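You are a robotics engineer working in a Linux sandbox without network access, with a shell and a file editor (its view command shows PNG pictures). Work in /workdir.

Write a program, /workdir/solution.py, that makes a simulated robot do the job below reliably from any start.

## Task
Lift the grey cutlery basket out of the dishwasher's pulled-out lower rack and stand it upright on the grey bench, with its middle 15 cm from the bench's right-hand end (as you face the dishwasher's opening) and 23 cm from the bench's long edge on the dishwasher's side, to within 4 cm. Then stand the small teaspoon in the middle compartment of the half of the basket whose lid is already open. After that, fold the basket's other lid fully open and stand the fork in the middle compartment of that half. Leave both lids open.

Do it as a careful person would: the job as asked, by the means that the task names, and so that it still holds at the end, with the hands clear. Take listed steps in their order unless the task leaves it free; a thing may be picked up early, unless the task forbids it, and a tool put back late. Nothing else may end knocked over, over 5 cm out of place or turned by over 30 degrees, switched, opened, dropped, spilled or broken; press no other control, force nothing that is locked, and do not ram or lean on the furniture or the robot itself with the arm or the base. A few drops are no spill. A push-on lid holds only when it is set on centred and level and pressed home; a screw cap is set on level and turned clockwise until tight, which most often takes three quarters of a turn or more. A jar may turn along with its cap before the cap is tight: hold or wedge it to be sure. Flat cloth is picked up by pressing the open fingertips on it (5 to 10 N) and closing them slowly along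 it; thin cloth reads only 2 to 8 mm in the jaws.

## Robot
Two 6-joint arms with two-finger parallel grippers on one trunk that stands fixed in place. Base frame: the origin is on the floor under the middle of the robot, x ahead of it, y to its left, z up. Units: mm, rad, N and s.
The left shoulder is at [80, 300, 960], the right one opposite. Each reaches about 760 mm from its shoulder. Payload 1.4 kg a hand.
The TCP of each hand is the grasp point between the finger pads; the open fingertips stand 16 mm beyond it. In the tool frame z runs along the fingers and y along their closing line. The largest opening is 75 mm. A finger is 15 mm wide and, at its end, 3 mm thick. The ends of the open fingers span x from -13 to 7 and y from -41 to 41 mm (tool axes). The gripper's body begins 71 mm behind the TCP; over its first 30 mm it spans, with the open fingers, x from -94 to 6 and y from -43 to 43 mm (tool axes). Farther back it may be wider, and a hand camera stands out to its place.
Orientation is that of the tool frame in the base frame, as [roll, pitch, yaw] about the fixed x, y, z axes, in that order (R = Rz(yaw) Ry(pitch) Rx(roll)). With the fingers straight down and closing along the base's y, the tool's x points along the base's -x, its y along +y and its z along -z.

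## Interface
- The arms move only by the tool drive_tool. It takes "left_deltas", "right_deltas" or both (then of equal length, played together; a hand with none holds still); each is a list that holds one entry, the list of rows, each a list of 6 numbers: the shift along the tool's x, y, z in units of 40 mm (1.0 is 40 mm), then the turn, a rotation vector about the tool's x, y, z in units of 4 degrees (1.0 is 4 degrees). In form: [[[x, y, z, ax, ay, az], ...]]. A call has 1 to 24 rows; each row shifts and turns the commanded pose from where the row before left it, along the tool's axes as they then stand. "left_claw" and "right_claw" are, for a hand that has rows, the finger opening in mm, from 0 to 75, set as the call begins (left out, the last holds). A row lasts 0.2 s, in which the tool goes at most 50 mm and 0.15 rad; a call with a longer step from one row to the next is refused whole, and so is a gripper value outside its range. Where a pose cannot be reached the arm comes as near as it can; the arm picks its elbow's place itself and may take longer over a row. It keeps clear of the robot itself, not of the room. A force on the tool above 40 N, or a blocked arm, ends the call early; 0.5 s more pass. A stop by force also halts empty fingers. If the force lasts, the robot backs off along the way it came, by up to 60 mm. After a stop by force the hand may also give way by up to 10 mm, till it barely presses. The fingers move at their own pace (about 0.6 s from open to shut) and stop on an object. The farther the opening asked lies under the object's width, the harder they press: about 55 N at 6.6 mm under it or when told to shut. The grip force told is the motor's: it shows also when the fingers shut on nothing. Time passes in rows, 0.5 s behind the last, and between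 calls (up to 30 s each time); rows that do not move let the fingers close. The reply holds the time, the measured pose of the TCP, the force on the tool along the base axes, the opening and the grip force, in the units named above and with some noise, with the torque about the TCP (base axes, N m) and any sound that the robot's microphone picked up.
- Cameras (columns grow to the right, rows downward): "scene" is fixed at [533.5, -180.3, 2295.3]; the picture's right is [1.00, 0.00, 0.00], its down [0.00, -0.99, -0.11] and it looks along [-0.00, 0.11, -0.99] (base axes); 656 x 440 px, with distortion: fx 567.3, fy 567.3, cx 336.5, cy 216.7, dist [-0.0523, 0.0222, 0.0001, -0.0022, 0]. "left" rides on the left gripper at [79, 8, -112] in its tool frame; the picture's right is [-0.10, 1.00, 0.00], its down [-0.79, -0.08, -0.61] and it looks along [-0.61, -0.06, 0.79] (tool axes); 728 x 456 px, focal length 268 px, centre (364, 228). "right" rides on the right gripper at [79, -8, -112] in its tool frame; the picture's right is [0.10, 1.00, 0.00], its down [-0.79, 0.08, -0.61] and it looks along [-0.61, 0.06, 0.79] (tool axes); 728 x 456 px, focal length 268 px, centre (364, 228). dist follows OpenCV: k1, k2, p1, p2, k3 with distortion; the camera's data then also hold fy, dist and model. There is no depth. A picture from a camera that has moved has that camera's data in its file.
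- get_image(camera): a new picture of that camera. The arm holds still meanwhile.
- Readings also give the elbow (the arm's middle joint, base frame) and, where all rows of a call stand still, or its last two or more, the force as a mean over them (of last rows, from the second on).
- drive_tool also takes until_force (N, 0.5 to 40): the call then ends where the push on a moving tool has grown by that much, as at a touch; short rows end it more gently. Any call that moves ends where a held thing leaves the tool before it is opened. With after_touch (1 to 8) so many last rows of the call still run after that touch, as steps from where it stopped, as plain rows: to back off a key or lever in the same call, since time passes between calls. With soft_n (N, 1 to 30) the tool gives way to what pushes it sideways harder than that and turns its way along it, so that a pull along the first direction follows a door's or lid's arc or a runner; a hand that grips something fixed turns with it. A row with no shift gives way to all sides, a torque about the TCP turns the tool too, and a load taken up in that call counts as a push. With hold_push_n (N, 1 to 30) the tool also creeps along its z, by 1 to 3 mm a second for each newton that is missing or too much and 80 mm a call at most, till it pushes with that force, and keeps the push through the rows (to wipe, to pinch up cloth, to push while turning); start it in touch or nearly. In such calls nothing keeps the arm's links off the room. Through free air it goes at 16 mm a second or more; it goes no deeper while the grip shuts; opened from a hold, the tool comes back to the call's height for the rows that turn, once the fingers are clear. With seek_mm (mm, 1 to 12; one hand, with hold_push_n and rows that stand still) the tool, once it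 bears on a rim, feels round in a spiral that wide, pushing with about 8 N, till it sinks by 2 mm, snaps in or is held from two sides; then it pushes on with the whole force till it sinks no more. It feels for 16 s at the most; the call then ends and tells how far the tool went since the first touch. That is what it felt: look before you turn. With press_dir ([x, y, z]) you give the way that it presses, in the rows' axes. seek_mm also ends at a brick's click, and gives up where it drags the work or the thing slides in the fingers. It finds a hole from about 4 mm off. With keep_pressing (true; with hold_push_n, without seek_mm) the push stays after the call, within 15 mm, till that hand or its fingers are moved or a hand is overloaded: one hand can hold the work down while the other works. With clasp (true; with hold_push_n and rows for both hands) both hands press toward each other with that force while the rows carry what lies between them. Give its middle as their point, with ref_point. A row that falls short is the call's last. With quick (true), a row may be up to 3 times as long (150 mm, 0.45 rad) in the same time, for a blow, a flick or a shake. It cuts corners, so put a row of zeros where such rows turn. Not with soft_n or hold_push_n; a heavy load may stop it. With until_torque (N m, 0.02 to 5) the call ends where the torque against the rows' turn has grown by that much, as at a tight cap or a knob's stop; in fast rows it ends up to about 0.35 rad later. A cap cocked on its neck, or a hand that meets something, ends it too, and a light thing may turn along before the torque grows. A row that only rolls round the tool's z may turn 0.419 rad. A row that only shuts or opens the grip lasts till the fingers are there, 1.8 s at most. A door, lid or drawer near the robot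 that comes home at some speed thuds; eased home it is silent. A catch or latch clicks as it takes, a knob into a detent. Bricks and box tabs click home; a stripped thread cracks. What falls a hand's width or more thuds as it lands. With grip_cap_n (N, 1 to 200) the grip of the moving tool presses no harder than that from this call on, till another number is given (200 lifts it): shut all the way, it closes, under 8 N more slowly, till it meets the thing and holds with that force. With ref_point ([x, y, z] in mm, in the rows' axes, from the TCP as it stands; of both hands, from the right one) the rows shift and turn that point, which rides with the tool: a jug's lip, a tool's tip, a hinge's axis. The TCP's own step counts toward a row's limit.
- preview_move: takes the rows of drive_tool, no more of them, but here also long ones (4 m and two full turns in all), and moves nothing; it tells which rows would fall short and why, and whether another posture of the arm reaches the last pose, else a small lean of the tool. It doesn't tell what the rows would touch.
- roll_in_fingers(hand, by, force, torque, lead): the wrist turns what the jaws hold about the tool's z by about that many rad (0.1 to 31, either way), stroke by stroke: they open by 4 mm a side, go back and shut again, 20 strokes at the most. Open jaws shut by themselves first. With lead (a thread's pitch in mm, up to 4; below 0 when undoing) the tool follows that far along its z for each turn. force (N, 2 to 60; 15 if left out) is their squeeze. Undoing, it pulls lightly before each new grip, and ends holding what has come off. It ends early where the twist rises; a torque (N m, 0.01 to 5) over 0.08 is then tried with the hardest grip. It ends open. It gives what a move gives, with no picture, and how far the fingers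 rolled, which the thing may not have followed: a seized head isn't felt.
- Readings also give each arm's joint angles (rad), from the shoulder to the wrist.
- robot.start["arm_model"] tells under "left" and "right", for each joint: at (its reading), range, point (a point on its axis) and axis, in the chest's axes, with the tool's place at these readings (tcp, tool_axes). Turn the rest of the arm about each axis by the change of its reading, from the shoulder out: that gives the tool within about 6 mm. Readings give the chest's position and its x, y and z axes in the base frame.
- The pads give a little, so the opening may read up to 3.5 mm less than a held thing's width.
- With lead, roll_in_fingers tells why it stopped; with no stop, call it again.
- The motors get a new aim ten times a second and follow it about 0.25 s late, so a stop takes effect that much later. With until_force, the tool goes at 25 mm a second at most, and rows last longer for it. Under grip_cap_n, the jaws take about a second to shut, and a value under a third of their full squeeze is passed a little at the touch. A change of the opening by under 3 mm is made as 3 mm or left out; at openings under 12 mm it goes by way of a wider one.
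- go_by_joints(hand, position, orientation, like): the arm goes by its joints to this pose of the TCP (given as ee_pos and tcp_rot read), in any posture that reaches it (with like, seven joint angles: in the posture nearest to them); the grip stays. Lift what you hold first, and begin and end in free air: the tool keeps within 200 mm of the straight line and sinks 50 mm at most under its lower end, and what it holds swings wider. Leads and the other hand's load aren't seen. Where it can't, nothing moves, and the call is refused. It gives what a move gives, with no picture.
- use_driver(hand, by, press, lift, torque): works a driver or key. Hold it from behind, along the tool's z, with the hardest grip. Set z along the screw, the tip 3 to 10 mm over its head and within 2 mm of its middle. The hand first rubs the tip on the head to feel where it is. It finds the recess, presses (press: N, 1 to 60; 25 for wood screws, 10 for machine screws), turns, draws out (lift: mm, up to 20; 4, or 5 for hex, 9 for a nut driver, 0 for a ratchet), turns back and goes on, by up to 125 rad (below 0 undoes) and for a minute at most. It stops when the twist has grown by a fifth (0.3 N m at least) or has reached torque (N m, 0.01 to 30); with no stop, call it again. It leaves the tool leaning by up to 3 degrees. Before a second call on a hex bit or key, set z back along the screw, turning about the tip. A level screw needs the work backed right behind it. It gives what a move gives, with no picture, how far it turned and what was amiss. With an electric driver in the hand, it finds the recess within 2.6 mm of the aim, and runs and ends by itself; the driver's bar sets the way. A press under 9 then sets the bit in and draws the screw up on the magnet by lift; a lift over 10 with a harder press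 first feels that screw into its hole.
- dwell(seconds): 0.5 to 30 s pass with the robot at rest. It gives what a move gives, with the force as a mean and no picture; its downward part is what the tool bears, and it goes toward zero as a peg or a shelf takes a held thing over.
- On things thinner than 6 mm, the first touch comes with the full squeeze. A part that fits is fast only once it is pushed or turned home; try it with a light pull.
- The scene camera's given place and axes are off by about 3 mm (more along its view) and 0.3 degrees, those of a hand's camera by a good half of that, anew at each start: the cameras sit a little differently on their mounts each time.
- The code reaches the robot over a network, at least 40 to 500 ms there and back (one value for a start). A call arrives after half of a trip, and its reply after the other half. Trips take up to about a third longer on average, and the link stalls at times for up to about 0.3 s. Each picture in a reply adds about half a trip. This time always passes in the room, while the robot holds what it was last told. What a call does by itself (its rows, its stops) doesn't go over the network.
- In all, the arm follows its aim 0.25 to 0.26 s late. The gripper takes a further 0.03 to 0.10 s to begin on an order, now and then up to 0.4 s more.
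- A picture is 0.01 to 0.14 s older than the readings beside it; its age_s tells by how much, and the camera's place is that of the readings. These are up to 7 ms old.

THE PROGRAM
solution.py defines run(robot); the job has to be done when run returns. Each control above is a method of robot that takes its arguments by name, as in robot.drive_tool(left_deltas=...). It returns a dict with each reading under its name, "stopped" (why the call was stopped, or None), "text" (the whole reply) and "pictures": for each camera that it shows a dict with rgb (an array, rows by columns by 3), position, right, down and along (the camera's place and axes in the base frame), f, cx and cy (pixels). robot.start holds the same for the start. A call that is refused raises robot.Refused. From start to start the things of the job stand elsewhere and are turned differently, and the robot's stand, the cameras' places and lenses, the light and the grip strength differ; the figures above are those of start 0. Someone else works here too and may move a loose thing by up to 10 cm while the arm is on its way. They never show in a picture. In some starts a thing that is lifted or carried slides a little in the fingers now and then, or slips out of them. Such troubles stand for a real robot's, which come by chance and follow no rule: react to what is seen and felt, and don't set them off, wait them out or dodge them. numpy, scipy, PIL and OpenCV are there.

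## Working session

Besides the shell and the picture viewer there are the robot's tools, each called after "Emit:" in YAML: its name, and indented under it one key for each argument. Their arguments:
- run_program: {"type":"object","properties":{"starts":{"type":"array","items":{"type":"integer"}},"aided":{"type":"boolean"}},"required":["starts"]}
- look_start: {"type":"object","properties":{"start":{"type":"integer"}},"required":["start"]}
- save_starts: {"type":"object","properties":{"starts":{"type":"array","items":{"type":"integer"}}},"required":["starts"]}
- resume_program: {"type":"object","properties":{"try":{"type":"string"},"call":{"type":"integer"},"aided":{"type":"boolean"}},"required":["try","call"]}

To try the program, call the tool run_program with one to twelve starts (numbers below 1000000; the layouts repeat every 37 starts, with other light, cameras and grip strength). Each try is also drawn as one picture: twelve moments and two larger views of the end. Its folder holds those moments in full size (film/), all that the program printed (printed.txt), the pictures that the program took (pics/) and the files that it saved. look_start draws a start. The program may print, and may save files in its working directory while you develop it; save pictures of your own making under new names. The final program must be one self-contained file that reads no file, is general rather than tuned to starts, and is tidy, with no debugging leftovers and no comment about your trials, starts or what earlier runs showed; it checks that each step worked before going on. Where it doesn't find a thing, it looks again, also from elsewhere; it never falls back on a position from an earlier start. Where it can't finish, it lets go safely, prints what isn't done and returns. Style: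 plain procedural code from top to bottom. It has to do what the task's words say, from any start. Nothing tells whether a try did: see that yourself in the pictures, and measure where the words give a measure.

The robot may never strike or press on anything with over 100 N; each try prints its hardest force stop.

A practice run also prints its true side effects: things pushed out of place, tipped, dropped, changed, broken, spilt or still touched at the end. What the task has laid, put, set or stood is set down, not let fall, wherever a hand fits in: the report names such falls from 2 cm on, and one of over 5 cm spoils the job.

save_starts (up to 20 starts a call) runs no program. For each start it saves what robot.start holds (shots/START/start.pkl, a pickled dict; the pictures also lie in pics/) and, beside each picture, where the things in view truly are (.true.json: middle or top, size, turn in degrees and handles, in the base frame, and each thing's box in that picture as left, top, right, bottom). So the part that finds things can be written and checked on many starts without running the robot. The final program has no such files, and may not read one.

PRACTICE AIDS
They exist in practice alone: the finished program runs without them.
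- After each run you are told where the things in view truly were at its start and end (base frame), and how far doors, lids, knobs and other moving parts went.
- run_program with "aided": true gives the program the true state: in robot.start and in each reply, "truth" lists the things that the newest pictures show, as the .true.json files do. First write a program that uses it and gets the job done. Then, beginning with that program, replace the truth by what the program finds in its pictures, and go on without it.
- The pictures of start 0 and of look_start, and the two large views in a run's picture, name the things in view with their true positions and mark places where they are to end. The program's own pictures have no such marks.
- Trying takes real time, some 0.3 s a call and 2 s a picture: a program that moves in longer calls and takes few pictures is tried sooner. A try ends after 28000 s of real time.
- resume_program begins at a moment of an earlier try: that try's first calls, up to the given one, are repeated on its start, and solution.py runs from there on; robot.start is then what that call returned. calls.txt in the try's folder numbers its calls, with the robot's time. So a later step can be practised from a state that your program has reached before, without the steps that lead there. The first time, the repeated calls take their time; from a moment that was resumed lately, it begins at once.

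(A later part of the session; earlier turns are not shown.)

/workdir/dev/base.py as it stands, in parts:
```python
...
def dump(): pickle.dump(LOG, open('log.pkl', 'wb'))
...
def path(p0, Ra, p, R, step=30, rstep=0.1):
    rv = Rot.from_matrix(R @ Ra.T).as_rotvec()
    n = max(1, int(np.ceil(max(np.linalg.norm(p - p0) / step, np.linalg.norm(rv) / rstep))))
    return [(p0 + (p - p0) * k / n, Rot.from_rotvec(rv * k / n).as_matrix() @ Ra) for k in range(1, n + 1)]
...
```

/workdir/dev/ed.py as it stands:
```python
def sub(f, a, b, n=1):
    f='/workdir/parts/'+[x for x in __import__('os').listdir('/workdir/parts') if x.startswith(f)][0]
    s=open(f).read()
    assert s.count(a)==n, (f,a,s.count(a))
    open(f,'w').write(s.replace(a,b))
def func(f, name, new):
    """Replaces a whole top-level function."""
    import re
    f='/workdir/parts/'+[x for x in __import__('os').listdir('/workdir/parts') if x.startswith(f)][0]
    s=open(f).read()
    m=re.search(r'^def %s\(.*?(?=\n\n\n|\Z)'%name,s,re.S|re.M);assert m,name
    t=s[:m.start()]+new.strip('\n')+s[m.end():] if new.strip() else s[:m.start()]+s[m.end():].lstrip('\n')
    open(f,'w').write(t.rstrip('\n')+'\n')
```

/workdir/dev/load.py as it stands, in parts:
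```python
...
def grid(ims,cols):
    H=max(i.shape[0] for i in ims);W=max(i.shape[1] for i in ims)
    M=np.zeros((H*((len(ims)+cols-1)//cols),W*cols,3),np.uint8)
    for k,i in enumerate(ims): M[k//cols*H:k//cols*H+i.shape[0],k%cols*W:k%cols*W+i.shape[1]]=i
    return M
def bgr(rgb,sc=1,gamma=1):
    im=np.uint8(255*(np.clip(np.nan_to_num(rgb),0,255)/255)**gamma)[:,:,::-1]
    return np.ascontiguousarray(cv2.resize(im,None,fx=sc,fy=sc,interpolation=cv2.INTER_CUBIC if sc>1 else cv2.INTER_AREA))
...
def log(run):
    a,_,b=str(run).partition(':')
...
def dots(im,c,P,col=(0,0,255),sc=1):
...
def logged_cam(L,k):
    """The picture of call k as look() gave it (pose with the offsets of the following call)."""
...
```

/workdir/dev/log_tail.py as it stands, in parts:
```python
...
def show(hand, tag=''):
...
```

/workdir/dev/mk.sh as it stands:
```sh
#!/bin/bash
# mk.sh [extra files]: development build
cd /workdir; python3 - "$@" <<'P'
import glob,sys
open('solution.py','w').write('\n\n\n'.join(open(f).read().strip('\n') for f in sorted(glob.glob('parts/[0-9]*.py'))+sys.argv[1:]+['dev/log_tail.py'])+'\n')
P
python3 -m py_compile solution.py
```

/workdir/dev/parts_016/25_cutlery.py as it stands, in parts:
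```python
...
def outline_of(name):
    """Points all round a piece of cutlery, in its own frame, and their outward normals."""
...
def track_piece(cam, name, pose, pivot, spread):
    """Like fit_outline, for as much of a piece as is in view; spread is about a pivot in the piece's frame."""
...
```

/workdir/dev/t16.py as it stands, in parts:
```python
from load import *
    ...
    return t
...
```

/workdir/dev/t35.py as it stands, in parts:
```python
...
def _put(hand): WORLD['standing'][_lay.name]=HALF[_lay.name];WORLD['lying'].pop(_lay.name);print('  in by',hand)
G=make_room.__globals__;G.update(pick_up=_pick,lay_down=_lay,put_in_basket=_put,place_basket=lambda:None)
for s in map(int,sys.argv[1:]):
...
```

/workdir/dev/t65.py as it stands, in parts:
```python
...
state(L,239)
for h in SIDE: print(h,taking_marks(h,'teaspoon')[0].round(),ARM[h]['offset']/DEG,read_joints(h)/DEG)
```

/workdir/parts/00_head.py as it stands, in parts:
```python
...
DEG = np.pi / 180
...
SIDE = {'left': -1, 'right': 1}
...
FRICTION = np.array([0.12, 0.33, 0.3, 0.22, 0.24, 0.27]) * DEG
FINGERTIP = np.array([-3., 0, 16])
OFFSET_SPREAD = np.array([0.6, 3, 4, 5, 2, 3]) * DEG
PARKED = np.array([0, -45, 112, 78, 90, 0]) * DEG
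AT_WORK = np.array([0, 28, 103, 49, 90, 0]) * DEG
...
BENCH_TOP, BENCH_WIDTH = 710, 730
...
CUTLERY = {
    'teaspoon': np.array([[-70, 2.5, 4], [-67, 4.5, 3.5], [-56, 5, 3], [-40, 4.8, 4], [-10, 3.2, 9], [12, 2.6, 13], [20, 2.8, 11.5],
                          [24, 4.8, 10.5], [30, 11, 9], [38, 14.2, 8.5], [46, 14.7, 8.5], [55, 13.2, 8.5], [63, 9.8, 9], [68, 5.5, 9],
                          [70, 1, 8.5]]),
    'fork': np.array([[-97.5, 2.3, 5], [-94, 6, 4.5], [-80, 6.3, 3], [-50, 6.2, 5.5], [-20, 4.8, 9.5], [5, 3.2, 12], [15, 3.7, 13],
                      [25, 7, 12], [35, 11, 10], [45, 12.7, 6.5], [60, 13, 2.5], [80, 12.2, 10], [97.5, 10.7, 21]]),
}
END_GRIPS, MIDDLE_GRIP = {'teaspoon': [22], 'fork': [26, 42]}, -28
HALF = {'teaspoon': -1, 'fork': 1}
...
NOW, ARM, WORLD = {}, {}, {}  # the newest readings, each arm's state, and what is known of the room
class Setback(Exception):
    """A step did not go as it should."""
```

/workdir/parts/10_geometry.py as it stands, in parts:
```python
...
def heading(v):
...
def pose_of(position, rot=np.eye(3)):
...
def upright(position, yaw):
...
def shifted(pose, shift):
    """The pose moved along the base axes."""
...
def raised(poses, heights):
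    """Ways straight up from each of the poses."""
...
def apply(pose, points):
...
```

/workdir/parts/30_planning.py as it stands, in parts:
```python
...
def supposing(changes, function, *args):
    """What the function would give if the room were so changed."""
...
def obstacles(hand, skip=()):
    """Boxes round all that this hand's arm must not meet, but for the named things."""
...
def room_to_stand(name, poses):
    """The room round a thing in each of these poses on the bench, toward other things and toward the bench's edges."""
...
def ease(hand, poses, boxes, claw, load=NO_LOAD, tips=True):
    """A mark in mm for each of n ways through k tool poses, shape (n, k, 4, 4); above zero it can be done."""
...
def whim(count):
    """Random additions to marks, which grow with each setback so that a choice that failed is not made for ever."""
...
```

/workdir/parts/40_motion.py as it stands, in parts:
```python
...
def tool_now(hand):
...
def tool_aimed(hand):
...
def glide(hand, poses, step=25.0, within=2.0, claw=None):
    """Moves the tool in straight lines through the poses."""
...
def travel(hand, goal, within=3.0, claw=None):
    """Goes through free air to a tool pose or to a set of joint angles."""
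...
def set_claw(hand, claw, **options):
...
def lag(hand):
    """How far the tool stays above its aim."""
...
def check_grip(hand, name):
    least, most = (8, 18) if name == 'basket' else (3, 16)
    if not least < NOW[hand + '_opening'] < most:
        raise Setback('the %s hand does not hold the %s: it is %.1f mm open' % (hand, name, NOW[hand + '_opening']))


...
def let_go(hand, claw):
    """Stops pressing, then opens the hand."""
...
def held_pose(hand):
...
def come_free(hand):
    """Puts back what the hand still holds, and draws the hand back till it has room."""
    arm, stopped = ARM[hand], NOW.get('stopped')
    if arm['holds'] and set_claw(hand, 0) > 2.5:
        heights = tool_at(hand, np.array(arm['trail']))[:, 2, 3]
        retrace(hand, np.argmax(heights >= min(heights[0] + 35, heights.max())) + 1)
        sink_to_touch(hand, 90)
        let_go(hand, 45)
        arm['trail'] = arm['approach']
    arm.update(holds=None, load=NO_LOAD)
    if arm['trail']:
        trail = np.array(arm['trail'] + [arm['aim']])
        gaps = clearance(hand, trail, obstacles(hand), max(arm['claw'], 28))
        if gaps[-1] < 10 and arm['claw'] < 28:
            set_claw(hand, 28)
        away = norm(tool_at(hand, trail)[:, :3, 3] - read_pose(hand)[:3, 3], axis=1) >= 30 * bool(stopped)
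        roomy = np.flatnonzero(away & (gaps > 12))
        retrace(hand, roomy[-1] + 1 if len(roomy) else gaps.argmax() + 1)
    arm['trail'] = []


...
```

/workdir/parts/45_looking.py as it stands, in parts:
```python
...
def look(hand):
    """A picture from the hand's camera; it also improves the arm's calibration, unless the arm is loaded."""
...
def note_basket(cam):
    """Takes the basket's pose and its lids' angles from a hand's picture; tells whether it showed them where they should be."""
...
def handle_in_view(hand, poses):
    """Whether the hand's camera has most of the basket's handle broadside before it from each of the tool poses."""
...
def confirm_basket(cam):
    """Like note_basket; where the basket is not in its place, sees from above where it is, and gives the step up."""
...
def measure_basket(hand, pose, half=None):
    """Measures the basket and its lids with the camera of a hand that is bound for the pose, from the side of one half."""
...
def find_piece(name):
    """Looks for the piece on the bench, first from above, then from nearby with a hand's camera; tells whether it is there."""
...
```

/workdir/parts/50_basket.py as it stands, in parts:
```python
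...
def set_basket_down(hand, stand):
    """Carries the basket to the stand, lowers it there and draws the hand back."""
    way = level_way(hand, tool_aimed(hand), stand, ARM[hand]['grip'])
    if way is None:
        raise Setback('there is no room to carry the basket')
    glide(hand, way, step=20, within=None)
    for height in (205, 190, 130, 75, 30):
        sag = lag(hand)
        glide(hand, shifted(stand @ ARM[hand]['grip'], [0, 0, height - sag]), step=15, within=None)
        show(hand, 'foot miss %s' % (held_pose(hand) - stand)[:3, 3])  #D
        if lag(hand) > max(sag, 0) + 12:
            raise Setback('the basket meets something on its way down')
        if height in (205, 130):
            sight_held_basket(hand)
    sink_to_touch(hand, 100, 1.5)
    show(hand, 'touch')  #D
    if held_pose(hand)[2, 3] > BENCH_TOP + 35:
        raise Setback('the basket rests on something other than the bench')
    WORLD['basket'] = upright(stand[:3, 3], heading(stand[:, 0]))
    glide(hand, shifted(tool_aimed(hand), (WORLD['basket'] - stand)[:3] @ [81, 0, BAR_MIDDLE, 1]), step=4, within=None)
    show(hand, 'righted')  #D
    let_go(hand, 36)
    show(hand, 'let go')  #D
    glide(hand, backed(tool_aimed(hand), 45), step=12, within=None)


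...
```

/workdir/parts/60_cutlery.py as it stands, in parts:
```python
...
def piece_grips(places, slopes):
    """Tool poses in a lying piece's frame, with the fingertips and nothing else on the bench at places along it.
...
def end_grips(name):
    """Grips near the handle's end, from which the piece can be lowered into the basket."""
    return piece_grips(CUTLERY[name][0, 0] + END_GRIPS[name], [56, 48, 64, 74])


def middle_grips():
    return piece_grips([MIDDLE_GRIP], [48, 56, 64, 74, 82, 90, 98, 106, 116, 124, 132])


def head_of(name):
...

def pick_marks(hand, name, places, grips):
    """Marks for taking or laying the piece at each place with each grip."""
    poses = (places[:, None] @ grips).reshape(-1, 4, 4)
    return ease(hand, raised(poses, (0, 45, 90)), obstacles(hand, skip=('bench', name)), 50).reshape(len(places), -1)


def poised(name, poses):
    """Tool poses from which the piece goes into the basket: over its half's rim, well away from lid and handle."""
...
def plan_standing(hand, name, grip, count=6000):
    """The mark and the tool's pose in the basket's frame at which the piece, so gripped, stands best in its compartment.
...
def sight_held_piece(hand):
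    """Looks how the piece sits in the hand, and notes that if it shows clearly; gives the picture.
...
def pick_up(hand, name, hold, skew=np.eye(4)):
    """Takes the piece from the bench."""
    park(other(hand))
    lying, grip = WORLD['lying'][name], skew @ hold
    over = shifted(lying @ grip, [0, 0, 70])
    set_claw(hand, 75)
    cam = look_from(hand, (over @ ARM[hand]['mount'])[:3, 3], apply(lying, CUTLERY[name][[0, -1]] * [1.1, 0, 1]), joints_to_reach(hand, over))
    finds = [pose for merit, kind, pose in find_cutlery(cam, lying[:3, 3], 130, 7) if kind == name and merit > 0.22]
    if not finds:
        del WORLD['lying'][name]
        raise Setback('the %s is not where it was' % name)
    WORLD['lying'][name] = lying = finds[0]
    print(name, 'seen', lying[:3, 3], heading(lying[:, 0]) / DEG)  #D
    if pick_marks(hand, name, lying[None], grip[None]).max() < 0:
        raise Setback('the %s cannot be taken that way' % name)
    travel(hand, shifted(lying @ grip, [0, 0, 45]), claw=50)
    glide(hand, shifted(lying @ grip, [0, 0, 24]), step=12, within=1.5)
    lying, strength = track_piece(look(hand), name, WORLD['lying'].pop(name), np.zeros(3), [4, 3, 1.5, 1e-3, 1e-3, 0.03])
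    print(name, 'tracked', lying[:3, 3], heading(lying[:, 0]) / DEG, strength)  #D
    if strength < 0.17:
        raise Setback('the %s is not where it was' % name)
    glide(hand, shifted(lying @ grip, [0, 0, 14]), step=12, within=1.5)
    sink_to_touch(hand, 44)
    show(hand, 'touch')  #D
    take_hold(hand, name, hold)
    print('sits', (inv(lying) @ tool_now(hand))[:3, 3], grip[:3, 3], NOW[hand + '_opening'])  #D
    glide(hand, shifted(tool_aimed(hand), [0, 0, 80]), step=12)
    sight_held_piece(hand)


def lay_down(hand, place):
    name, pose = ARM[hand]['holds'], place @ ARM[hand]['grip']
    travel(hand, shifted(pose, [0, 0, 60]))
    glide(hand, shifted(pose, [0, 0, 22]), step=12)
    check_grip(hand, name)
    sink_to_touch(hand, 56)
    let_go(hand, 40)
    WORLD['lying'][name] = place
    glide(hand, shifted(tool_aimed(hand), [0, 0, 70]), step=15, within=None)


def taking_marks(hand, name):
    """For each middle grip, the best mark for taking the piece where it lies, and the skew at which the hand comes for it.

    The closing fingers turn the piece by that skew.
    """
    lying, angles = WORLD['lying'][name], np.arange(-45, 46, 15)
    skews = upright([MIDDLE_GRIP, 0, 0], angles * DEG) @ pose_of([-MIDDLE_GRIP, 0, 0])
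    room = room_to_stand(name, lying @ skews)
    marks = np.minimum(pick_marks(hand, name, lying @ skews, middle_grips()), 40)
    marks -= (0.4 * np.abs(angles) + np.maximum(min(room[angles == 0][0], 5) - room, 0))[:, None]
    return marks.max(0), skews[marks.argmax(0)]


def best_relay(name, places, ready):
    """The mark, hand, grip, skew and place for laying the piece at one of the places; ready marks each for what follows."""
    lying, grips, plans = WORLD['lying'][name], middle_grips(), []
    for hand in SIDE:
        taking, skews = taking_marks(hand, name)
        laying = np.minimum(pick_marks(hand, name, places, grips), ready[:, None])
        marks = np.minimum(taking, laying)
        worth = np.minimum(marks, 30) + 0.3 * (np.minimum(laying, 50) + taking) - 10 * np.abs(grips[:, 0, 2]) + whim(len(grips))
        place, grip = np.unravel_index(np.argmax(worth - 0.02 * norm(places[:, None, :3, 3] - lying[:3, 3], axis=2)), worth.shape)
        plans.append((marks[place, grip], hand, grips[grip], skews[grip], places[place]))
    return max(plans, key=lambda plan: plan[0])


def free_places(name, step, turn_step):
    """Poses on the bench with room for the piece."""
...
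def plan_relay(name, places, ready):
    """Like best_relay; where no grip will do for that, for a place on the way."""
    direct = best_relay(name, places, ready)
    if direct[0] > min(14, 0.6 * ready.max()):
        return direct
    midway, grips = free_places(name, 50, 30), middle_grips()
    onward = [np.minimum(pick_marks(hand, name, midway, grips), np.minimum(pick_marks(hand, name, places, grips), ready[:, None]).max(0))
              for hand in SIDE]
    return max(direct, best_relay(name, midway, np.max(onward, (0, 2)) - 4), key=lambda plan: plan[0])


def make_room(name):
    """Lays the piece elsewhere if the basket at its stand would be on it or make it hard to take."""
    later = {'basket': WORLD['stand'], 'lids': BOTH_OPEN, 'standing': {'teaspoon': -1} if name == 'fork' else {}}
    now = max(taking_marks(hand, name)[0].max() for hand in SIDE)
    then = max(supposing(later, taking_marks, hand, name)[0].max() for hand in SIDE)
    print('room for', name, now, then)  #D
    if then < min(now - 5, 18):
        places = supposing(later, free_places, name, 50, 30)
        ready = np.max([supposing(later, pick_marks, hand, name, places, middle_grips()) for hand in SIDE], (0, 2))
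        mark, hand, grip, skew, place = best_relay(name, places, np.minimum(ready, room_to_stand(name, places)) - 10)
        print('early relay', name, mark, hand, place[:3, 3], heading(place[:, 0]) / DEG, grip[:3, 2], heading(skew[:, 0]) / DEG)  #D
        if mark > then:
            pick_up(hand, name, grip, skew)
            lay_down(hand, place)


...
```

View /workdir/view/a.png

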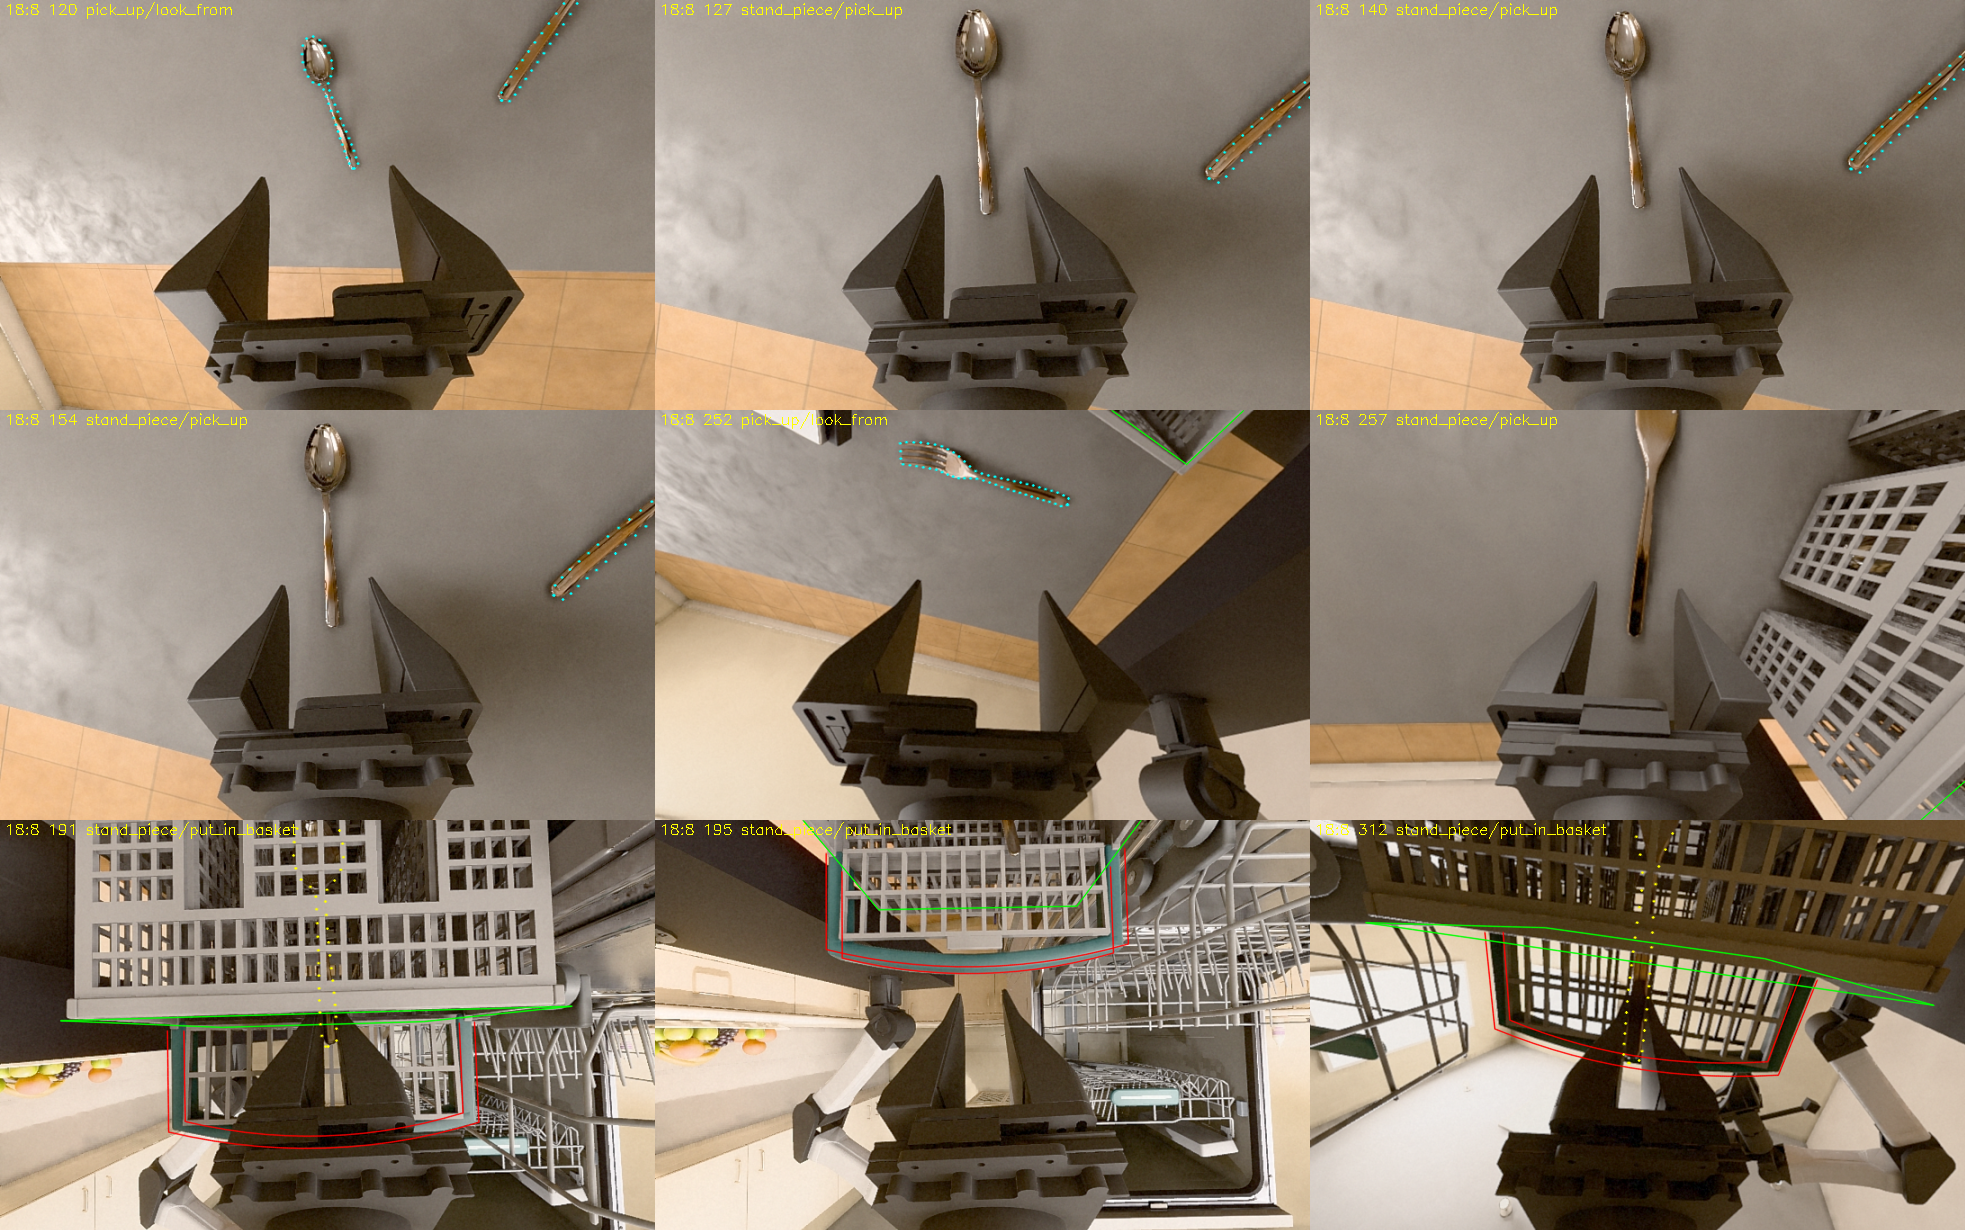

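```bash
cd /workdir && export OMP_NUM_THREADS=1 OPENBLAS_NUM_THREADS=1 && cat > dev/t66.py <<'E'
from load import *
cases=[]
for run in ('16:0','16:5','17:0','17:5','17:12','18:0','18:8','18:13'):
    try: st,L=log(run)
    except Exception as e: continue
    for k,e in enumerate(L):
        if e['call']=='get_image' and e['where'][-2:]==['pick_up','look'] :
            prev=L[k-1]['world']['lying'];gone=[n for n in prev if n not in L[min(k+1,len(L)-1)]['world']['lying']]
            if not gone: continue
            c=logged_cam(L,k);c={a:b for a,b in c.items() if a not in ('e','world','arm')};cases.append((run,k+1,gone[0],prev[gone[0]],c))
pickle.dump(cases,open('dev/track_cases.pkl','wb'));print(len(cases))
E
python3 dev/t66.py; cat > dev/t67.py <<'E'
from load import *
cases=pickle.load(open('dev/track_cases.pkl','rb'));ims=[]
for run,n,name,p,c in cases:
    out=[];P=[]
    for spread in ([4,3,1.5,1e-3,1e-3,.03],[6,4,4,1e-3,1e-3,.04],[6,4,4,.02,.04,.04]):
        q,s=track_piece(c,name,p,np.zeros(3),spread);d=inv(p)@q;out.append('%.2f %s %4.1f'%(s,d[:3,3],heading(d[:,0])/DEG));P.append(q)
    print(run,n,name,' | '.join(out))
    if float(out[0][:4])<.22:
        im=bgr(c['rgb'],2,.7)
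        for q,col in ((p,(255,255,0)),(P[0],(0,0,255)),(P[1],(0,255,0))): dots(im,c,apply(q,outline_of(name)[0][::2]),col,2)
        ims.append(im[:520,560:900])
cv2.imwrite('view/a.png',grid(ims,6))
E
python3 dev/t67.py
```

```text
55
16:0 59 teaspoon 0.44 [-2.  -0.7  2. ] -0.0 | 0.39 [-4.4 -1.4  5.3]  1.1 | 0.46 [-2.9 -0.9  5.5]  0.4
16:0 80 teaspoon 0.31 [-0.3 -1.2  0.1]  0.8 | 0.30 [-1.  -1.2  0.7]  0.9 | 0.35 [-0.2 -1.3  1.8]  0.9
16:0 100 teaspoon 0.23 [-1.1  0.2 -0.2]  1.0 | 0.24 [-1.   0.2 -0.4]  0.9 | 0.28 [-1.1  0.1  2. ]  0.8
16:0 123 teaspoon 0.24 [-1.2 -0.6 -1. ] -0.0 | 0.32 [ 1.  -0.3 -4.4] -0.1 | 0.31 [ 0.7 -0.6 -1.6]  0.2
16:0 146 teaspoon 0.22 [ 0.3 -1.5 -2.3]  0.4 | 0.23 [ 0.7 -1.4 -2.9]  0.4 | 0.29 [ 0.4 -1.5  1.1]  0.3
16:0 170 teaspoon 0.25 [ 1.5 -1.3 -1.8]  0.1 | 0.29 [ 2.3 -1.1 -2.9]  0.1 | 0.33 [ 1.7 -1.2  0.5] -0.0
16:5 77 teaspoon 0.40 [-1.1  0.4 -1.8] -1.1 | 0.43 [-2.6  0.4 -2.6] -1.2 | 0.40 [ 3.4 -0.   2.3] -1.1
16:5 103 teaspoon 0.31 [-3.2 -1.2 -3.2] -0.3 | 0.31 [-4.5 -1.2 -4. ] -0.3 | 0.34 [-3.4 -1.  -3.3] -0.2
16:5 139 teaspoon 0.33 [-3.7  3.8 -0.9]  0.2 | 0.36 [-1.1  3.7 -4.6]  0.9 | 0.40 [-1.6  3.   0.6]  0.9
16:5 162 teaspoon 0.38 [-0.1  0.5 -1.8] -0.4 | 0.38 [ 0.3  0.6 -2.4] -0.3 | 0.43 [-0.6  0.4  4.1]  0.1
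16:5 188 teaspoon 0.44 [-2.2  0.3 -1.3]  0.6 | 0.44 [-2.2  0.3 -1.4]  0.6 | 0.46 [-2.7  0.3  3.3]  1.0
16:5 213 teaspoon 0.41 [-2.   2.1 -2.8]  0.3 | 0.43 [-1.3  2.2 -4. ]  0.1 | 0.46 [-2.1  2.1  0.4]  0.5
16:5 234 teaspoon 0.39 [-1.6  0.3 -1.5]  0.2 | 0.41 [-1.3  0.5 -2.3]  0.6 | 0.44 [-2.2  0.2  2.4]  0.8
17:0 62 teaspoon 0.25 [-0.6 -0.9  1.1]  0.4 | 0.24 [-0.7 -0.9  1.6]  0.4 | 0.34 [-0.3 -0.9  2. ] -0.2
17:0 136 fork 0.49 [-1.  -0.6 -1.3]  0.1 | 0.49 [-0.8 -0.6 -1.7]  0.1 | 0.50 [-0.4 -0.6 -1.9]  0.1
17:0 172 fork 0.32 [-1.3  1.  -0.2]  0.0 | 0.35 [-1.2  1.1 -0.4] -0.0 | 0.36 [-1.   1.1  0.1]  0.1
17:0 227 fork 0.37 [-1.6  0.8  0.1] -0.1 | 0.39 [-1.5  1.1 -0.8] -0.1 | 0.39 [-1.5  1.1 -1.2]  0.0
17:0 289 fork 0.36 [-0.1  0.8  0.2] -0.4 | 0.38 [-0.1  1.   0.3] -0.4 | 0.38 [0.1 1.  0.2] -0.3
17:0 343 fork 0.37 [0.  0.8 0.7] -0.2 | 0.39 [0.1 0.9 0.7] -0.3 | 0.39 [0.2 0.9 0.2] -0.2
17:0 399 fork 0.38 [-0.4  1.8 -0.4] -0.3 | 0.40 [-0.2  2.  -1.7] -0.2 | 0.40 [-0.3  2.  -2. ] -0.3
17:5 62 teaspoon 0.45 [-1.3  0.4 -0.7] -0.0 | 0.48 [-1.9  0.4 -1.1]  0.1 | 0.52 [-1.6  0.1 -0.2] -0.0
17:5 88 teaspoon 0.45 [-1.9 -1.3 -2.4] -0.7 | 0.50 [-2.9 -1.4 -3.1] -0.5 | 0.50 [-1.2 -1.2 -1.5] -0.1
17:5 124 teaspoon 0.37 [-0.3  1.5  0.2]  0.1 | 0.38 [-0.4  1.6  0.2]  0.1 | 0.42 [0.7 1.4 2.6]  0.4
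17:5 155 teaspoon 0.35 [-2.1 -0.3  0.7]  0.0 | 0.36 [-1.9 -0.2  0.3] -0.0 | 0.40 [-0.4 -0.3  1.2]  0.1
17:5 182 teaspoon 0.25 [-3.1  0.5  1.7] -0.2 | 0.26 [-3.2  0.4  2.7] -0.5 | 0.27 [-1.7  0.2  3.7] -0.3
17:5 255 fork 0.37 [-2.7  1.3  0.5] -0.1 | 0.38 [-2.7  1.9  3.8]  0.0 | 0.37 [-2.6  1.8  3.7]  0.1
17:5 291 fork 0.38 [-5.2  1.8 -1.1] -0.1 | 0.38 [-5.3  1.8 -1.1] -0.1 | 0.39 [-0.8  1.9 -2.7] -0.1
17:5 314 fork 0.37 [-7.2 -2.7 -2.3]  0.2 | 0.38 [-7.7 -2.7 -2.3]  0.1 | 0.39 [-0.9 -2.5 -4.6]  0.1
17:5 342 fork 0.38 [-3.6  0.  -1.4]  0.3 | 0.38 [-4.4 -0.  -1.2]  0.3 | 0.40 [ 0.9  0.2 -3.3]  0.3
17:5 364 fork 0.41 [-2.8 -2.9 -3. ] -0.1 | 0.41 [-2.4 -2.9 -3.1] -0.1 | 0.42 [-0.5 -2.8 -3.8]  0.0
17:5 391 fork 0.38 [ 1.  -0.4 -1.9]  0.2 | 0.38 [ 2.  -0.5 -2.2]  0.2 | 0.38 [ 0.3 -0.6 -1.8]  0.1
17:5 416 fork 0.39 [-3.6  0.2 -3. ] -0.1 | 0.39 [-3.2  0.2 -3.1] -0.1 | 0.40 [ 1.2  0.4 -4.8] -0.2
17:12 62 teaspoon 0.37 [ 2.4  2.9 -1.9]  0.9 | 0.41 [ 2.5  2.8 -3. ]  1.2 | 0.40 [ 2.5  2.8 -3.1]  1.0
17:12 100 teaspoon 0.34 [ 0.5 -6.9 -0.9] -0.2 | 0.31 [ 1.2 -7.  -3.3]  0.2 | 0.36 [ 0.9 -6.9  0.4] -0.1
17:12 124 teaspoon 0.30 [-1.8 -7.2 -1.3] -0.4 | 0.32 [-1.6 -7.7  0.3] -0.5 | 0.34 [-1.5 -7.4  0.8] -0.4
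17:12 194 fork 0.34 [-0.  -7.3  0.5] -0.0 | 0.35 [ 1.1 -7.5 -1.6]  0.1 | 0.35 [ 1.1 -7.3 -1.6]  0.0
17:12 259 fork 0.33 [-1.7 -6.  -0.9]  0.3 | 0.34 [ 0.6 -6.2  2.3]  0.1 | 0.36 [ 1.  -6.2  1.6]  0.0
17:12 320 fork 0.39 [-4.8 -7.2 -2. ]  0.3 | 0.39 [-5.8 -7.3 -4. ]  0.4 | 0.39 [-5.8 -7.3 -3.7]  0.4
18:0 63 teaspoon 0.21 [-0.6 -0.7  1.8]  1.0 | 0.21 [-0.8 -0.7  2.3]  1.0 | 0.24 [-0.8 -1.   3.4]  1.0
18:0 128 fork 0.49 [-0.1 -0.7 -0.1] -0.2 | 0.50 [ 0.1 -0.7 -0.5] -0.2 | 0.51 [ 0.5 -0.8 -3.4] -0.4
18:0 166 fork 0.25 [-1.2  4.1 -1.6] -0.2 | 0.25 [-0.9  4.1 -1.7] -0.2 | 0.28 [ 2.5  4.4 -3.3] -0.1
18:0 199 fork 0.24 [-5.6  1.3 -1.4]  0.1 | 0.24 [-5.6  1.3 -1.6]  0.1 | 0.28 [ 3.7  2.1 -4.9] -0.1
18:8 21 fork 0.32 [-1.5 -0.9  2. ]  0.1 | 0.37 [-2.3 -0.5  4.6]  0.2 | 0.37 [-2.1 -0.7  3.9]  0.1
18:8 93 teaspoon 0.42 [4.2 0.8 1.4]  0.1 | 0.48 [-4.9  1.2  6.9]  0.1 | 0.50 [-1.5  1.1  2. ]  0.4
18:8 127 teaspoon 0.10 [-2.3 -0.7  1.6] -0.8 | 0.13 [-3.  -0.6  2.7] -0.9 | 0.17 [-3.7 -0.4  0.4] -1.0
18:8 140 teaspoon 0.17 [-1.7  0.6  0.5]  0.6 | 0.21 [-3.2  0.7  3.1]  0.8 | 0.21 [-2.7  0.7  1.7]  0.6
18:8 154 teaspoon 0.38 [-1.3 -1.1  0.7] -1.7 | 0.39 [-1.3 -1.1  0.7] -1.7 | 0.40 [-0.5 -1.3  3.5] -1.5
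18:8 222 fork 0.44 [-3.1  1.7 -2.5]  0.3 | 0.47 [-2.8  1.6 -4.8]  0.3 | 0.47 [-2.7  1.6 -4.9]  0.3
18:8 257 fork 0.13 [-5.  -2.7 -0.1] -0.8 | 0.16 [-5.9 -2.4  5.8] -0.9 | 0.16 [-5.2 -2.5  4. ] -0.6
18:8 274 fork 0.24 [-6.2  1.3  1.5]  0.7 | 0.26 [-6.   1.5  3.5]  0.4 | 0.24 [-2.5  1.7  5.9]  0.7
18:13 70 teaspoon 0.48 [1.1 2.6 1.2] -0.4 | 0.51 [0.9 2.6 1.9] -0.2 | 0.50 [0.9 2.7 1.8] -0.2
18:13 98 teaspoon 0.22 [ 1.1 -0.3 -0.9]  0.5 | 0.26 [ 1.4  0.  -0.5]  0.8 | 0.32 [2.9 1.4 1.4]  1.7
18:13 129 teaspoon 0.25 [ 2.2 -0.   0.4]  0.6 | 0.24 [ 1.8 -0.9  0.1]  0.0 | 0.28 [3.8 1.5 1.9]  1.5
18:13 154 teaspoon 0.51 [ 2.   2.9 -0.7]  1.5 | 0.52 [2.8 2.8 1.5]  1.2 | 0.53 [2.9 2.9 1.4]  1.4
18:13 197 teaspoon 0.40 [-0.8  1.3 -0.6] -0.3 | 0.41 [-0.9  1.4 -0.5] -0.3 | 0.41 [-0.8  1.4  0.2] -0.2
```

View /workdir/view/a.png

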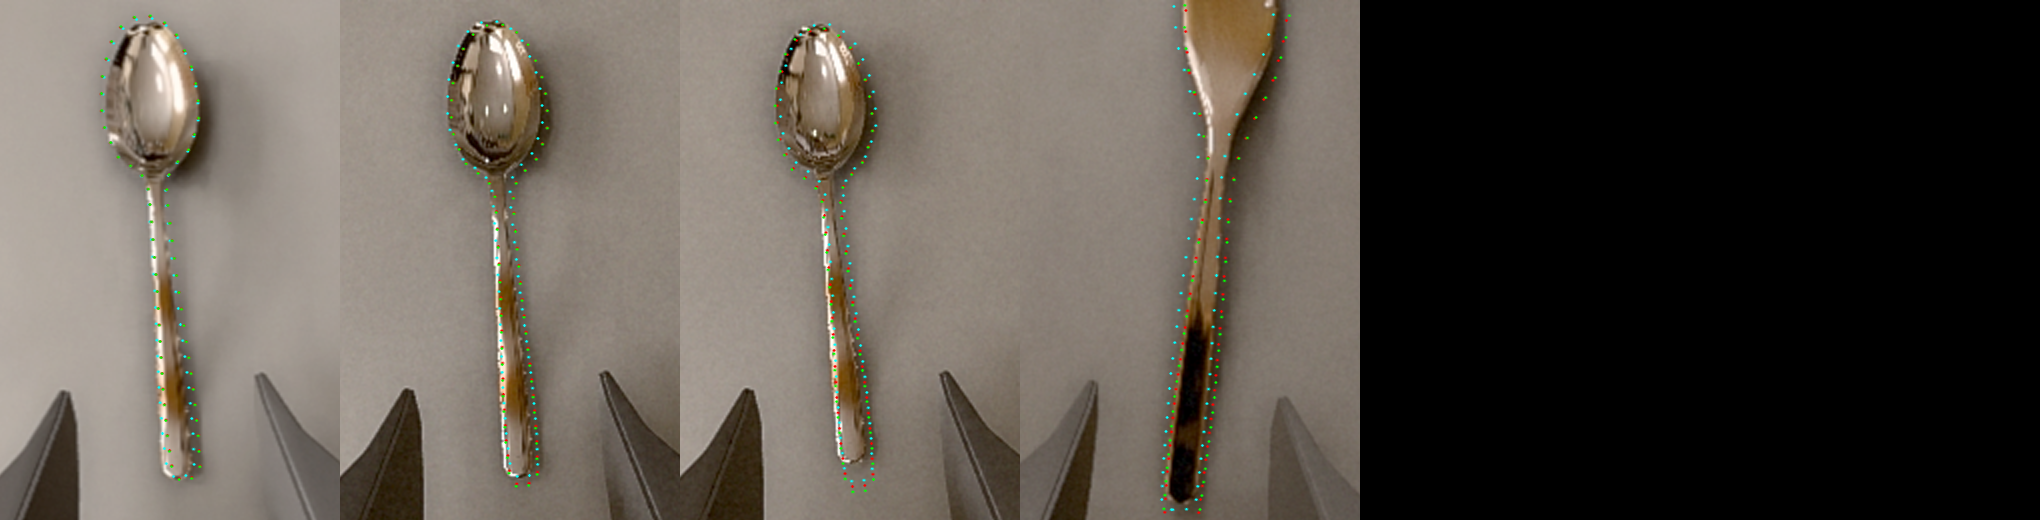

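```bash
cd /workdir && export OMP_NUM_THREADS=1 OPENBLAS_NUM_THREADS=1 && python3 - <<'E'
import sys;sys.path.insert(0,'dev')
from load import *
v=[]
for run in ('17:0','17:5','17:12','18:0','18:8','18:13'):
    st,L=log(run)
    for e in L:
        r=e['reply']
        for h in SIDE:
            if h+'_opening' in r and r[h+'_opening']<3 and 'open_lid' in e['where']: v.append(r[h+'_opening'])
print(np.unique(v,return_counts=True))
E
python3 - <<'E'
import sys;sys.path.insert(0,'dev')
from ed import *
sub('00',"END_GRIPS, MIDDLE_GRIP = {'teaspoon': [22], 'fork': [26, 42]}, -28","END_GRIPS, RELAY_GRIPS = {'teaspoon': [-48], 'fork': [-72, -56]}, {'teaspoon': [-48, -25], 'fork': [-56, -25]}")
func('40','sink_to_touch','''
def sink_to_touch(hand, most, expected=np.inf, firmly=5.0):
    """Lowers the hand till it no longer follows its aim.

    At first, and well above the height at which the tool is expected to stop, it may be only friction that holds it.
    """
    likely, force = min(tool_now(hand)[2, 3] - 4, expected + 7), NOW[hand + '_force'][2]
    for _ in range(int(most / 4)):
        before = lag(hand)
        glide(hand, shifted(tool_aimed(hand), [0, 0, -4]), within=None)
        enough = min(max(firmly, before + 2.6), 3 * firmly + 1) if tool_now(hand)[2, 3] < likely else 18
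        if lag(hand) > enough or NOW[hand + '_force'][2] > force + 15:
            return
    raise Setback('the %s hand meets nothing below it' % hand)
''')
sub('50',"sink_to_touch(hand, 100, 1.5)","sink_to_touch(hand, 100, firmly=1.5)")
sub('40',"(8, 18) if name == 'basket' else (3, 16)","(8, 18) if name == 'basket' else (EMPTY, 18)")
sub('40',"set_claw(hand, 0) > 2.5","set_claw(hand, 0) > EMPTY")
sub('40',"        sink_to_touch(hand, 90)\n","        sink_to_touch(hand, 90, heights[0])\n")
sub('00',"FINGERTIP = np.array([-3., 0, 16])\n","FINGERTIP = np.array([-3., 0, 16])\nEMPTY, ON_EDGE = 0.35, 4  # openings read with nothing in the jaws, and with cutlery that has rolled onto its edge\n")
sub('60',"piece_grips(CUTLERY[name][0, 0] + END_GRIPS[name], [56","piece_grips(END_GRIPS[name], [56")
func('60','middle_grips','''
def relay_grips(name):
    """Grips for laying the piece elsewhere."""
    return piece_grips(RELAY_GRIPS[name], [48, 56, 64, 74, 82, 90, 98, 106, 116, 124, 132])
''')
func('60','pick_marks','''
def pick_marks(hand, name, places, grips):
    """Marks for taking or laying the piece at each place with each grip; at a pinch the fingers may push the other piece aside."""
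    poses, skip = (places[:, None] @ grips).reshape(-1, 4, 4), CUTLERY if WORLD['setbacks'] > 3 else [name]
    return ease(hand, raised(poses, (0, 45, 90)), obstacles(hand, skip=('bench', *skip)), 50).reshape(len(places), -1)
''')
func('60','taking_marks','''
def taking_marks(hand, name):
    """For each relay grip, the best mark for taking the piece where it lies, and the skew at which the hand comes for it.

    The closing fingers turn the piece by that skew.
    """
    lying, grips, angles = WORLD['lying'][name], relay_grips(name), np.arange(-45, 46, 15)[:, None]
    tips = (grips @ pose_of(FINGERTIP))[:, :3, 3]
    skews = upright(tips, angles * DEG) @ pose_of(-tips)
    marks = pick_marks(hand, name, lying[None], (skews @ grips).reshape(-1, 4, 4)).reshape(len(angles), -1)
    room = room_to_stand(name, lying @ skews.reshape(-1, 4, 4)).reshape(marks.shape)
    marks = np.minimum(marks, 36) - 0.4 * np.abs(angles) - np.maximum(min(room_to_stand(name, lying[None])[0], 5) - room, 0)
    return marks.max(0), skews[marks.argmax(0), range(len(grips))]
''')
func('60','best_relay','''
def best_relay(name, places, ready):
    """The mark, hand, grip, skew and place for laying the piece at one of the places; ready marks each for what follows."""
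    lying, grips, plans = WORLD['lying'][name], relay_grips(name), []
    awkward = 8 * np.abs(grips[:, 0, 2]) + 3 * ((grips @ pose_of(FINGERTIP))[:, 0, 3] > -40) + whim(len(grips))
    for hand in SIDE:
        taking, skews = taking_marks(hand, name)
        laying = np.minimum(pick_marks(hand, name, places, grips), 36)
        marks = np.minimum(np.minimum(taking, laying), ready[:, None])
        worth = marks + 0.3 * (taking + laying) + 0.7 * np.minimum(ready, 50)[:, None] - awkward - 100 * (marks < 3)
        place, grip = np.unravel_index(np.argmax(worth - 0.02 * norm(places[:, None, :3, 3] - lying[:3, 3], axis=2)), worth.shape)
        plans.append((marks[place, grip], hand, grips[grip], skews[grip], places[place]))
    return max(plans, key=lambda plan: plan[0])
''')
sub('60',"free_places(name, 50, 30), middle_grips()","free_places(name, 60, 30), relay_grips(name)")
sub('60',"places = supposing(later, free_places, name, 50, 30)","places = supposing(later, free_places, name, 60, 30)")
sub('60',"name, places, middle_grips())","name, places, relay_grips(name))")
sub('60',"if direct[0] > min(14, 0.6 * ready.max()):","if direct[0] > min(10, 0.5 * ready.max()):")
sub('60',"strength < 0.17","strength < 0.06")
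sub('60',"    sink_to_touch(hand, 44)\n","    sink_to_touch(hand, 48, BENCH_TOP + grip[2, 3])\n")
sub('60',"    sink_to_touch(hand, 56)\n    let_go(hand, 40)","    sink_to_touch(hand, 60, pose[2, 3])\n    let_go(hand, 40)")
func('60','put_in_basket','''
def poise_piece(hand):
    """Brings the held piece over its compartment; gives the tool's pose in the basket's frame at which it will stand there."""
    name = ARM[hand]['holds']
    within_basket = plan_standing(hand, name, ARM[hand]['grip'])[1]
    measure_basket(hand, poised(name, WORLD['basket'] @ within_basket))
    check_grip(hand, name)
    travel(hand, poised(name, WORLD['basket'] @ within_basket))
    cam = sight_held_piece(hand)
    if handle_in_view(hand, tool_now(hand)[None])[0]:
        confirm_basket(cam)
    mark, within_basket = plan_standing(hand, name, ARM[hand]['grip'], 12000)
    print('standing', mark, within_basket[:3, 3])  #D
    if mark < -3 or NOW[hand + '_opening'] < ON_EDGE:
        raise Setback('the %s does not fit in as it is held' % name)
    travel(hand, poised(name, WORLD['basket'] @ within_basket), within=None)
    glide(hand, shifted(WORLD['basket'] @ within_basket, [0, 0, 135]), step=12)
    if handle_in_view(hand, tool_now(hand)[None])[0]:
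        note_basket(look(hand))
    return within_basket


def put_in_basket(hand):
    """Lowers the held piece, head first, to the floor of its compartment and leaves it there."""
    name = ARM[hand]['holds']
    within_basket = poise_piece(hand)
    check_grip(hand, name)
    pose = WORLD['basket'] @ within_basket
    for height in (125, 90, 50, 15):
        glide(hand, shifted(pose, [0, 0, height]), step=10, within=1.5 if height > 50 else None)
        show(hand, 'foot %s' % apply(inv(WORLD['basket']) @ held_pose(hand), head_of(name)))  #D
        if lag(hand) > 12:
            raise Setback('the %s meets something on its way in' % name)
    slipped = NOW[hand + '_opening'] < EMPTY
    if not slipped:
        sink_to_touch(hand, 56, pose[2, 3])
        foot = apply(inv(WORLD['basket']) @ held_pose(hand), head_of(name))
        show(hand, 'touch %s' % foot)  #D
        if (np.abs(foot - [41 * HALF[name], 0, 3]) > [38, 28, 25]).any():
            raise Setback('the %s is not on the floor of its compartment' % name)
    let_go(hand, 24)
    glide(hand, shifted(pose, [0, 0, 125]), step=10, within=None)
    if not (slipped and find_piece(name)):
        WORLD['standing'][name] = HALF[name]
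''')
E
dev/mk.sh; grep -n middle_grips parts/*;  (python3 dev/t35.py 0 8 13 30 > /tmp/a.txt 2>&1 &  python3 dev/t35.py 12 16 25 17 > /tmp/b.txt 2>&1; wait); cat /tmp/a.txt /tmp/b.txt | sed 's/  */ /g;s/\(\.[0-9]\)[0-9]*/\1/g' | grep -v 'stand\|carry\|room' | cut -c1-170
```

```text
(array([0.]), array([55]))
== start 0
 time 3.5 lid 47.6 right
teaspoon options 10l56/-48 10l64/-48 [30. 26.2]
 in by left
fork options 13r56/-72 13r56/-56 13r64/-56 12r64/-72 10r74/-56 [-191.4 -192.7 -191.9 -190.6 -192. ]
relay fork 18.9 left [304. 262.9 710. ] 60.0 [-0.6 0. -0.8] 0.0
fork options 13r56/-72 13r56/-56 13r64/-56 12r64/-72 10r74/-56 [-193.4 -194.5 -193.5 -192.5 -193.3]
relay fork 27.7 left [439.2 188.2 710. ] -4.9 [ 0. 0. -1.] 0.0
fork options 13r56/-72 13r56/-56 13r64/-56 12r64/-72 10r74/-56 [ 27. 27.7 -205.2 1.5 -205.2]
 in by right
 time 27.1
== start 8
early relay fork 36.0 left [304.5 208. 710. ] 59.8 [-0.3 0. -1. ] 0.0
 time 6.5 lid 29.1 right
teaspoon options 10l56/-48 10l64/-48 [-115.7 -114.4]
relay teaspoon 17.2 left [544.6 237.2 710. ] -80.2 [-0.1 0. -1. ] 45.0
teaspoon options 10l56/-48 10l64/-48 [30. 30.]
 in by left
fork options 13r56/-72 13r56/-56 13r64/-56 13r64/-72 12r74/-56 [-201.1 -202. -201.4 -200.5 -201.4]
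relay fork 22.3 left [424.4 192.6 710. ] -5.1 [-0.3 0. -1. ] -14.9
fork options 13r56/-72 13r56/-56 13r64/-56 13r64/-72 12r74/-56 [ 19. 25.5 -205.2 -9.1 -205.2]
 in by right
 time 25.5
== start 13
 time 4.1 lid 32.7 right
teaspoon options 10l56/-48 10l64/-48 [-205.2 -205.2]
relay teaspoon 30.0 left [473.1 253.8 710. ] -74.9 [-0.4 0. -0.9] 14.9
teaspoon options 10l56/-48 10l64/-48 [30. 30.]
 in by left
fork options 13r56/-72 13r64/-72 13r56/-56 13r64/-56 12r74/-56 [-205.2 -205.2 -205.2 -205.2 -205.2]
relay fork 36.0 left [293.1 238.4 710. ] 125.1 [ 0. 0. -1.] 0.0
fork options 13r56/-72 13r64/-72 13r56/-56 13r64/-56 12r74/-56 [25.7 30. 27.9 30. 27.9]
 in by right
 time 19.5
== start 30
 time 3.7 lid 26.8 right
teaspoon options 10l56/-48 10l64/-48 [-54.1 -54.9]
relay teaspoon 23.9 left [573.6 220.2 710. ] -85.4 [ 0.7 0. -0.7] -14.9
teaspoon options 10l56/-48 10l64/-48 [30. 30.]
 in by left
fork options 13r56/-72 13r64/-72 13r56/-56 13r64/-56 12r74/-56 [-205.2 -205.2 -205.2 -205.2 -205.2]
relay fork 27.4 left [423.4 191.2 710. ] -5.4 [ 0. 0. -1.] 0.0
fork options 13r56/-72 13r64/-72 13r56/-56 13r64/-56 12r74/-56 [ 18.6 -1.9 27.5 -205.2 -205.2]
 in by right
 time 16.5
== start 12
 time 2.7 lid 28.2 right
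teaspoon options 10l56/-48 10l64/-48 [-44.4 -54.1]
relay teaspoon 36.0 left [515.3 175.5 710. ] -99.9 [-0.7 0. -0.7] 0.0
teaspoon options 10l56/-48 10l64/-48 [30. 30.]
 in by left
fork options 13r56/-72 13r56/-56 13r64/-56 12r64/-72 10r74/-56 [-205.2 -205.2 -205.2 -205.2 -205.2]
relay fork 24.4 left [335.2 235.1 710. ] 120.0 [ 0. 0. -1.] 0.0
fork options 13r56/-72 13r56/-56 13r64/-56 12r64/-72 10r74/-56 [ 12.4 15. 24.5 23.9 -205.2]
 in by right
 time 17.0
== start 16
early relay fork 36.0 left [478.3 147.5 710. ] -150.3 [-0.4 0. -0.9] 0.0
 time 5.3 lid 27.4 right
teaspoon options 10l56/-48 10l64/-48 [-9.4 4.6]
relay teaspoon 36.0 left [388.9 268. 710. ] -80.3 [ 0. 0. -1.] 0.0
teaspoon options 10l56/-48 10l64/-48 [30. 30.]
 in by left
fork options 13r56/-72 13r64/-72 13r56/-56 13r64/-56 10r74/-56 [-205.2 -205.2 -205.2 -205.2 -205.2]
relay fork 24.0 left [433.1 117.7 710. ] -20.2 [ 0. 0. -1.] 29.9
fork options 13r56/-72 13r64/-72 13r56/-56 13r64/-56 10r74/-56 [30. 30. 30. 30. 28.2]
 in by right
 time 21.1
== start 25
early relay fork 36.0 left [305.3 210.2 710. ] 59.8 [-0.4 0. -0.9] 0.0
 time 5.3 lid 30.7 right
teaspoon options 10l56/-48 10l64/-48 [-205.2 -205.2]
relay teaspoon 36.0 left [485.7 314.6 710. ] -80.2 [-0.6 0. -0.8] 0.0
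teaspoon options 10l56/-48 10l64/-48 [30. 30.]
 in by left
fork options 13r56/-72 13r56/-56 13r64/-56 13r64/-72 12r74/-56 [-201.1 -202. -201.3 -200.5 -201.3]
relay fork 20.0 left [410.3 194.8 710. ] -5.1 [-0.1 0. -1. ] -14.9
fork options 13r56/-72 13r56/-56 13r64/-56 13r64/-72 12r74/-56 [ 10.9 20. -24.7 2.4 -205.2]
 in by right
 time 22.0
== start 17
early relay fork 25.7 left [303.7 203.6 710. ] 90.1 [-0.6 0. -0.8] 0.0
 time 6.1 lid 26.0 right
teaspoon options 10l56/-48 10l64/-48 [30. 30.]
 in by left
fork options 13r56/-72 13r64/-72 13r56/-56 13r64/-56 12r74/-56 [-101.4 -99.7 -106.3 -104.3 -105.4]
relay fork 22.4 left [423.7 188.8 710. ] -4.9 [-0.4 0. -0.9] 0.0
fork options 13r56/-72 13r64/-72 13r56/-56 13r64/-56 12r74/-56 [ 18.4 17.4 27.3 5.5 -205.2]
 in by right
 time 15.1
```

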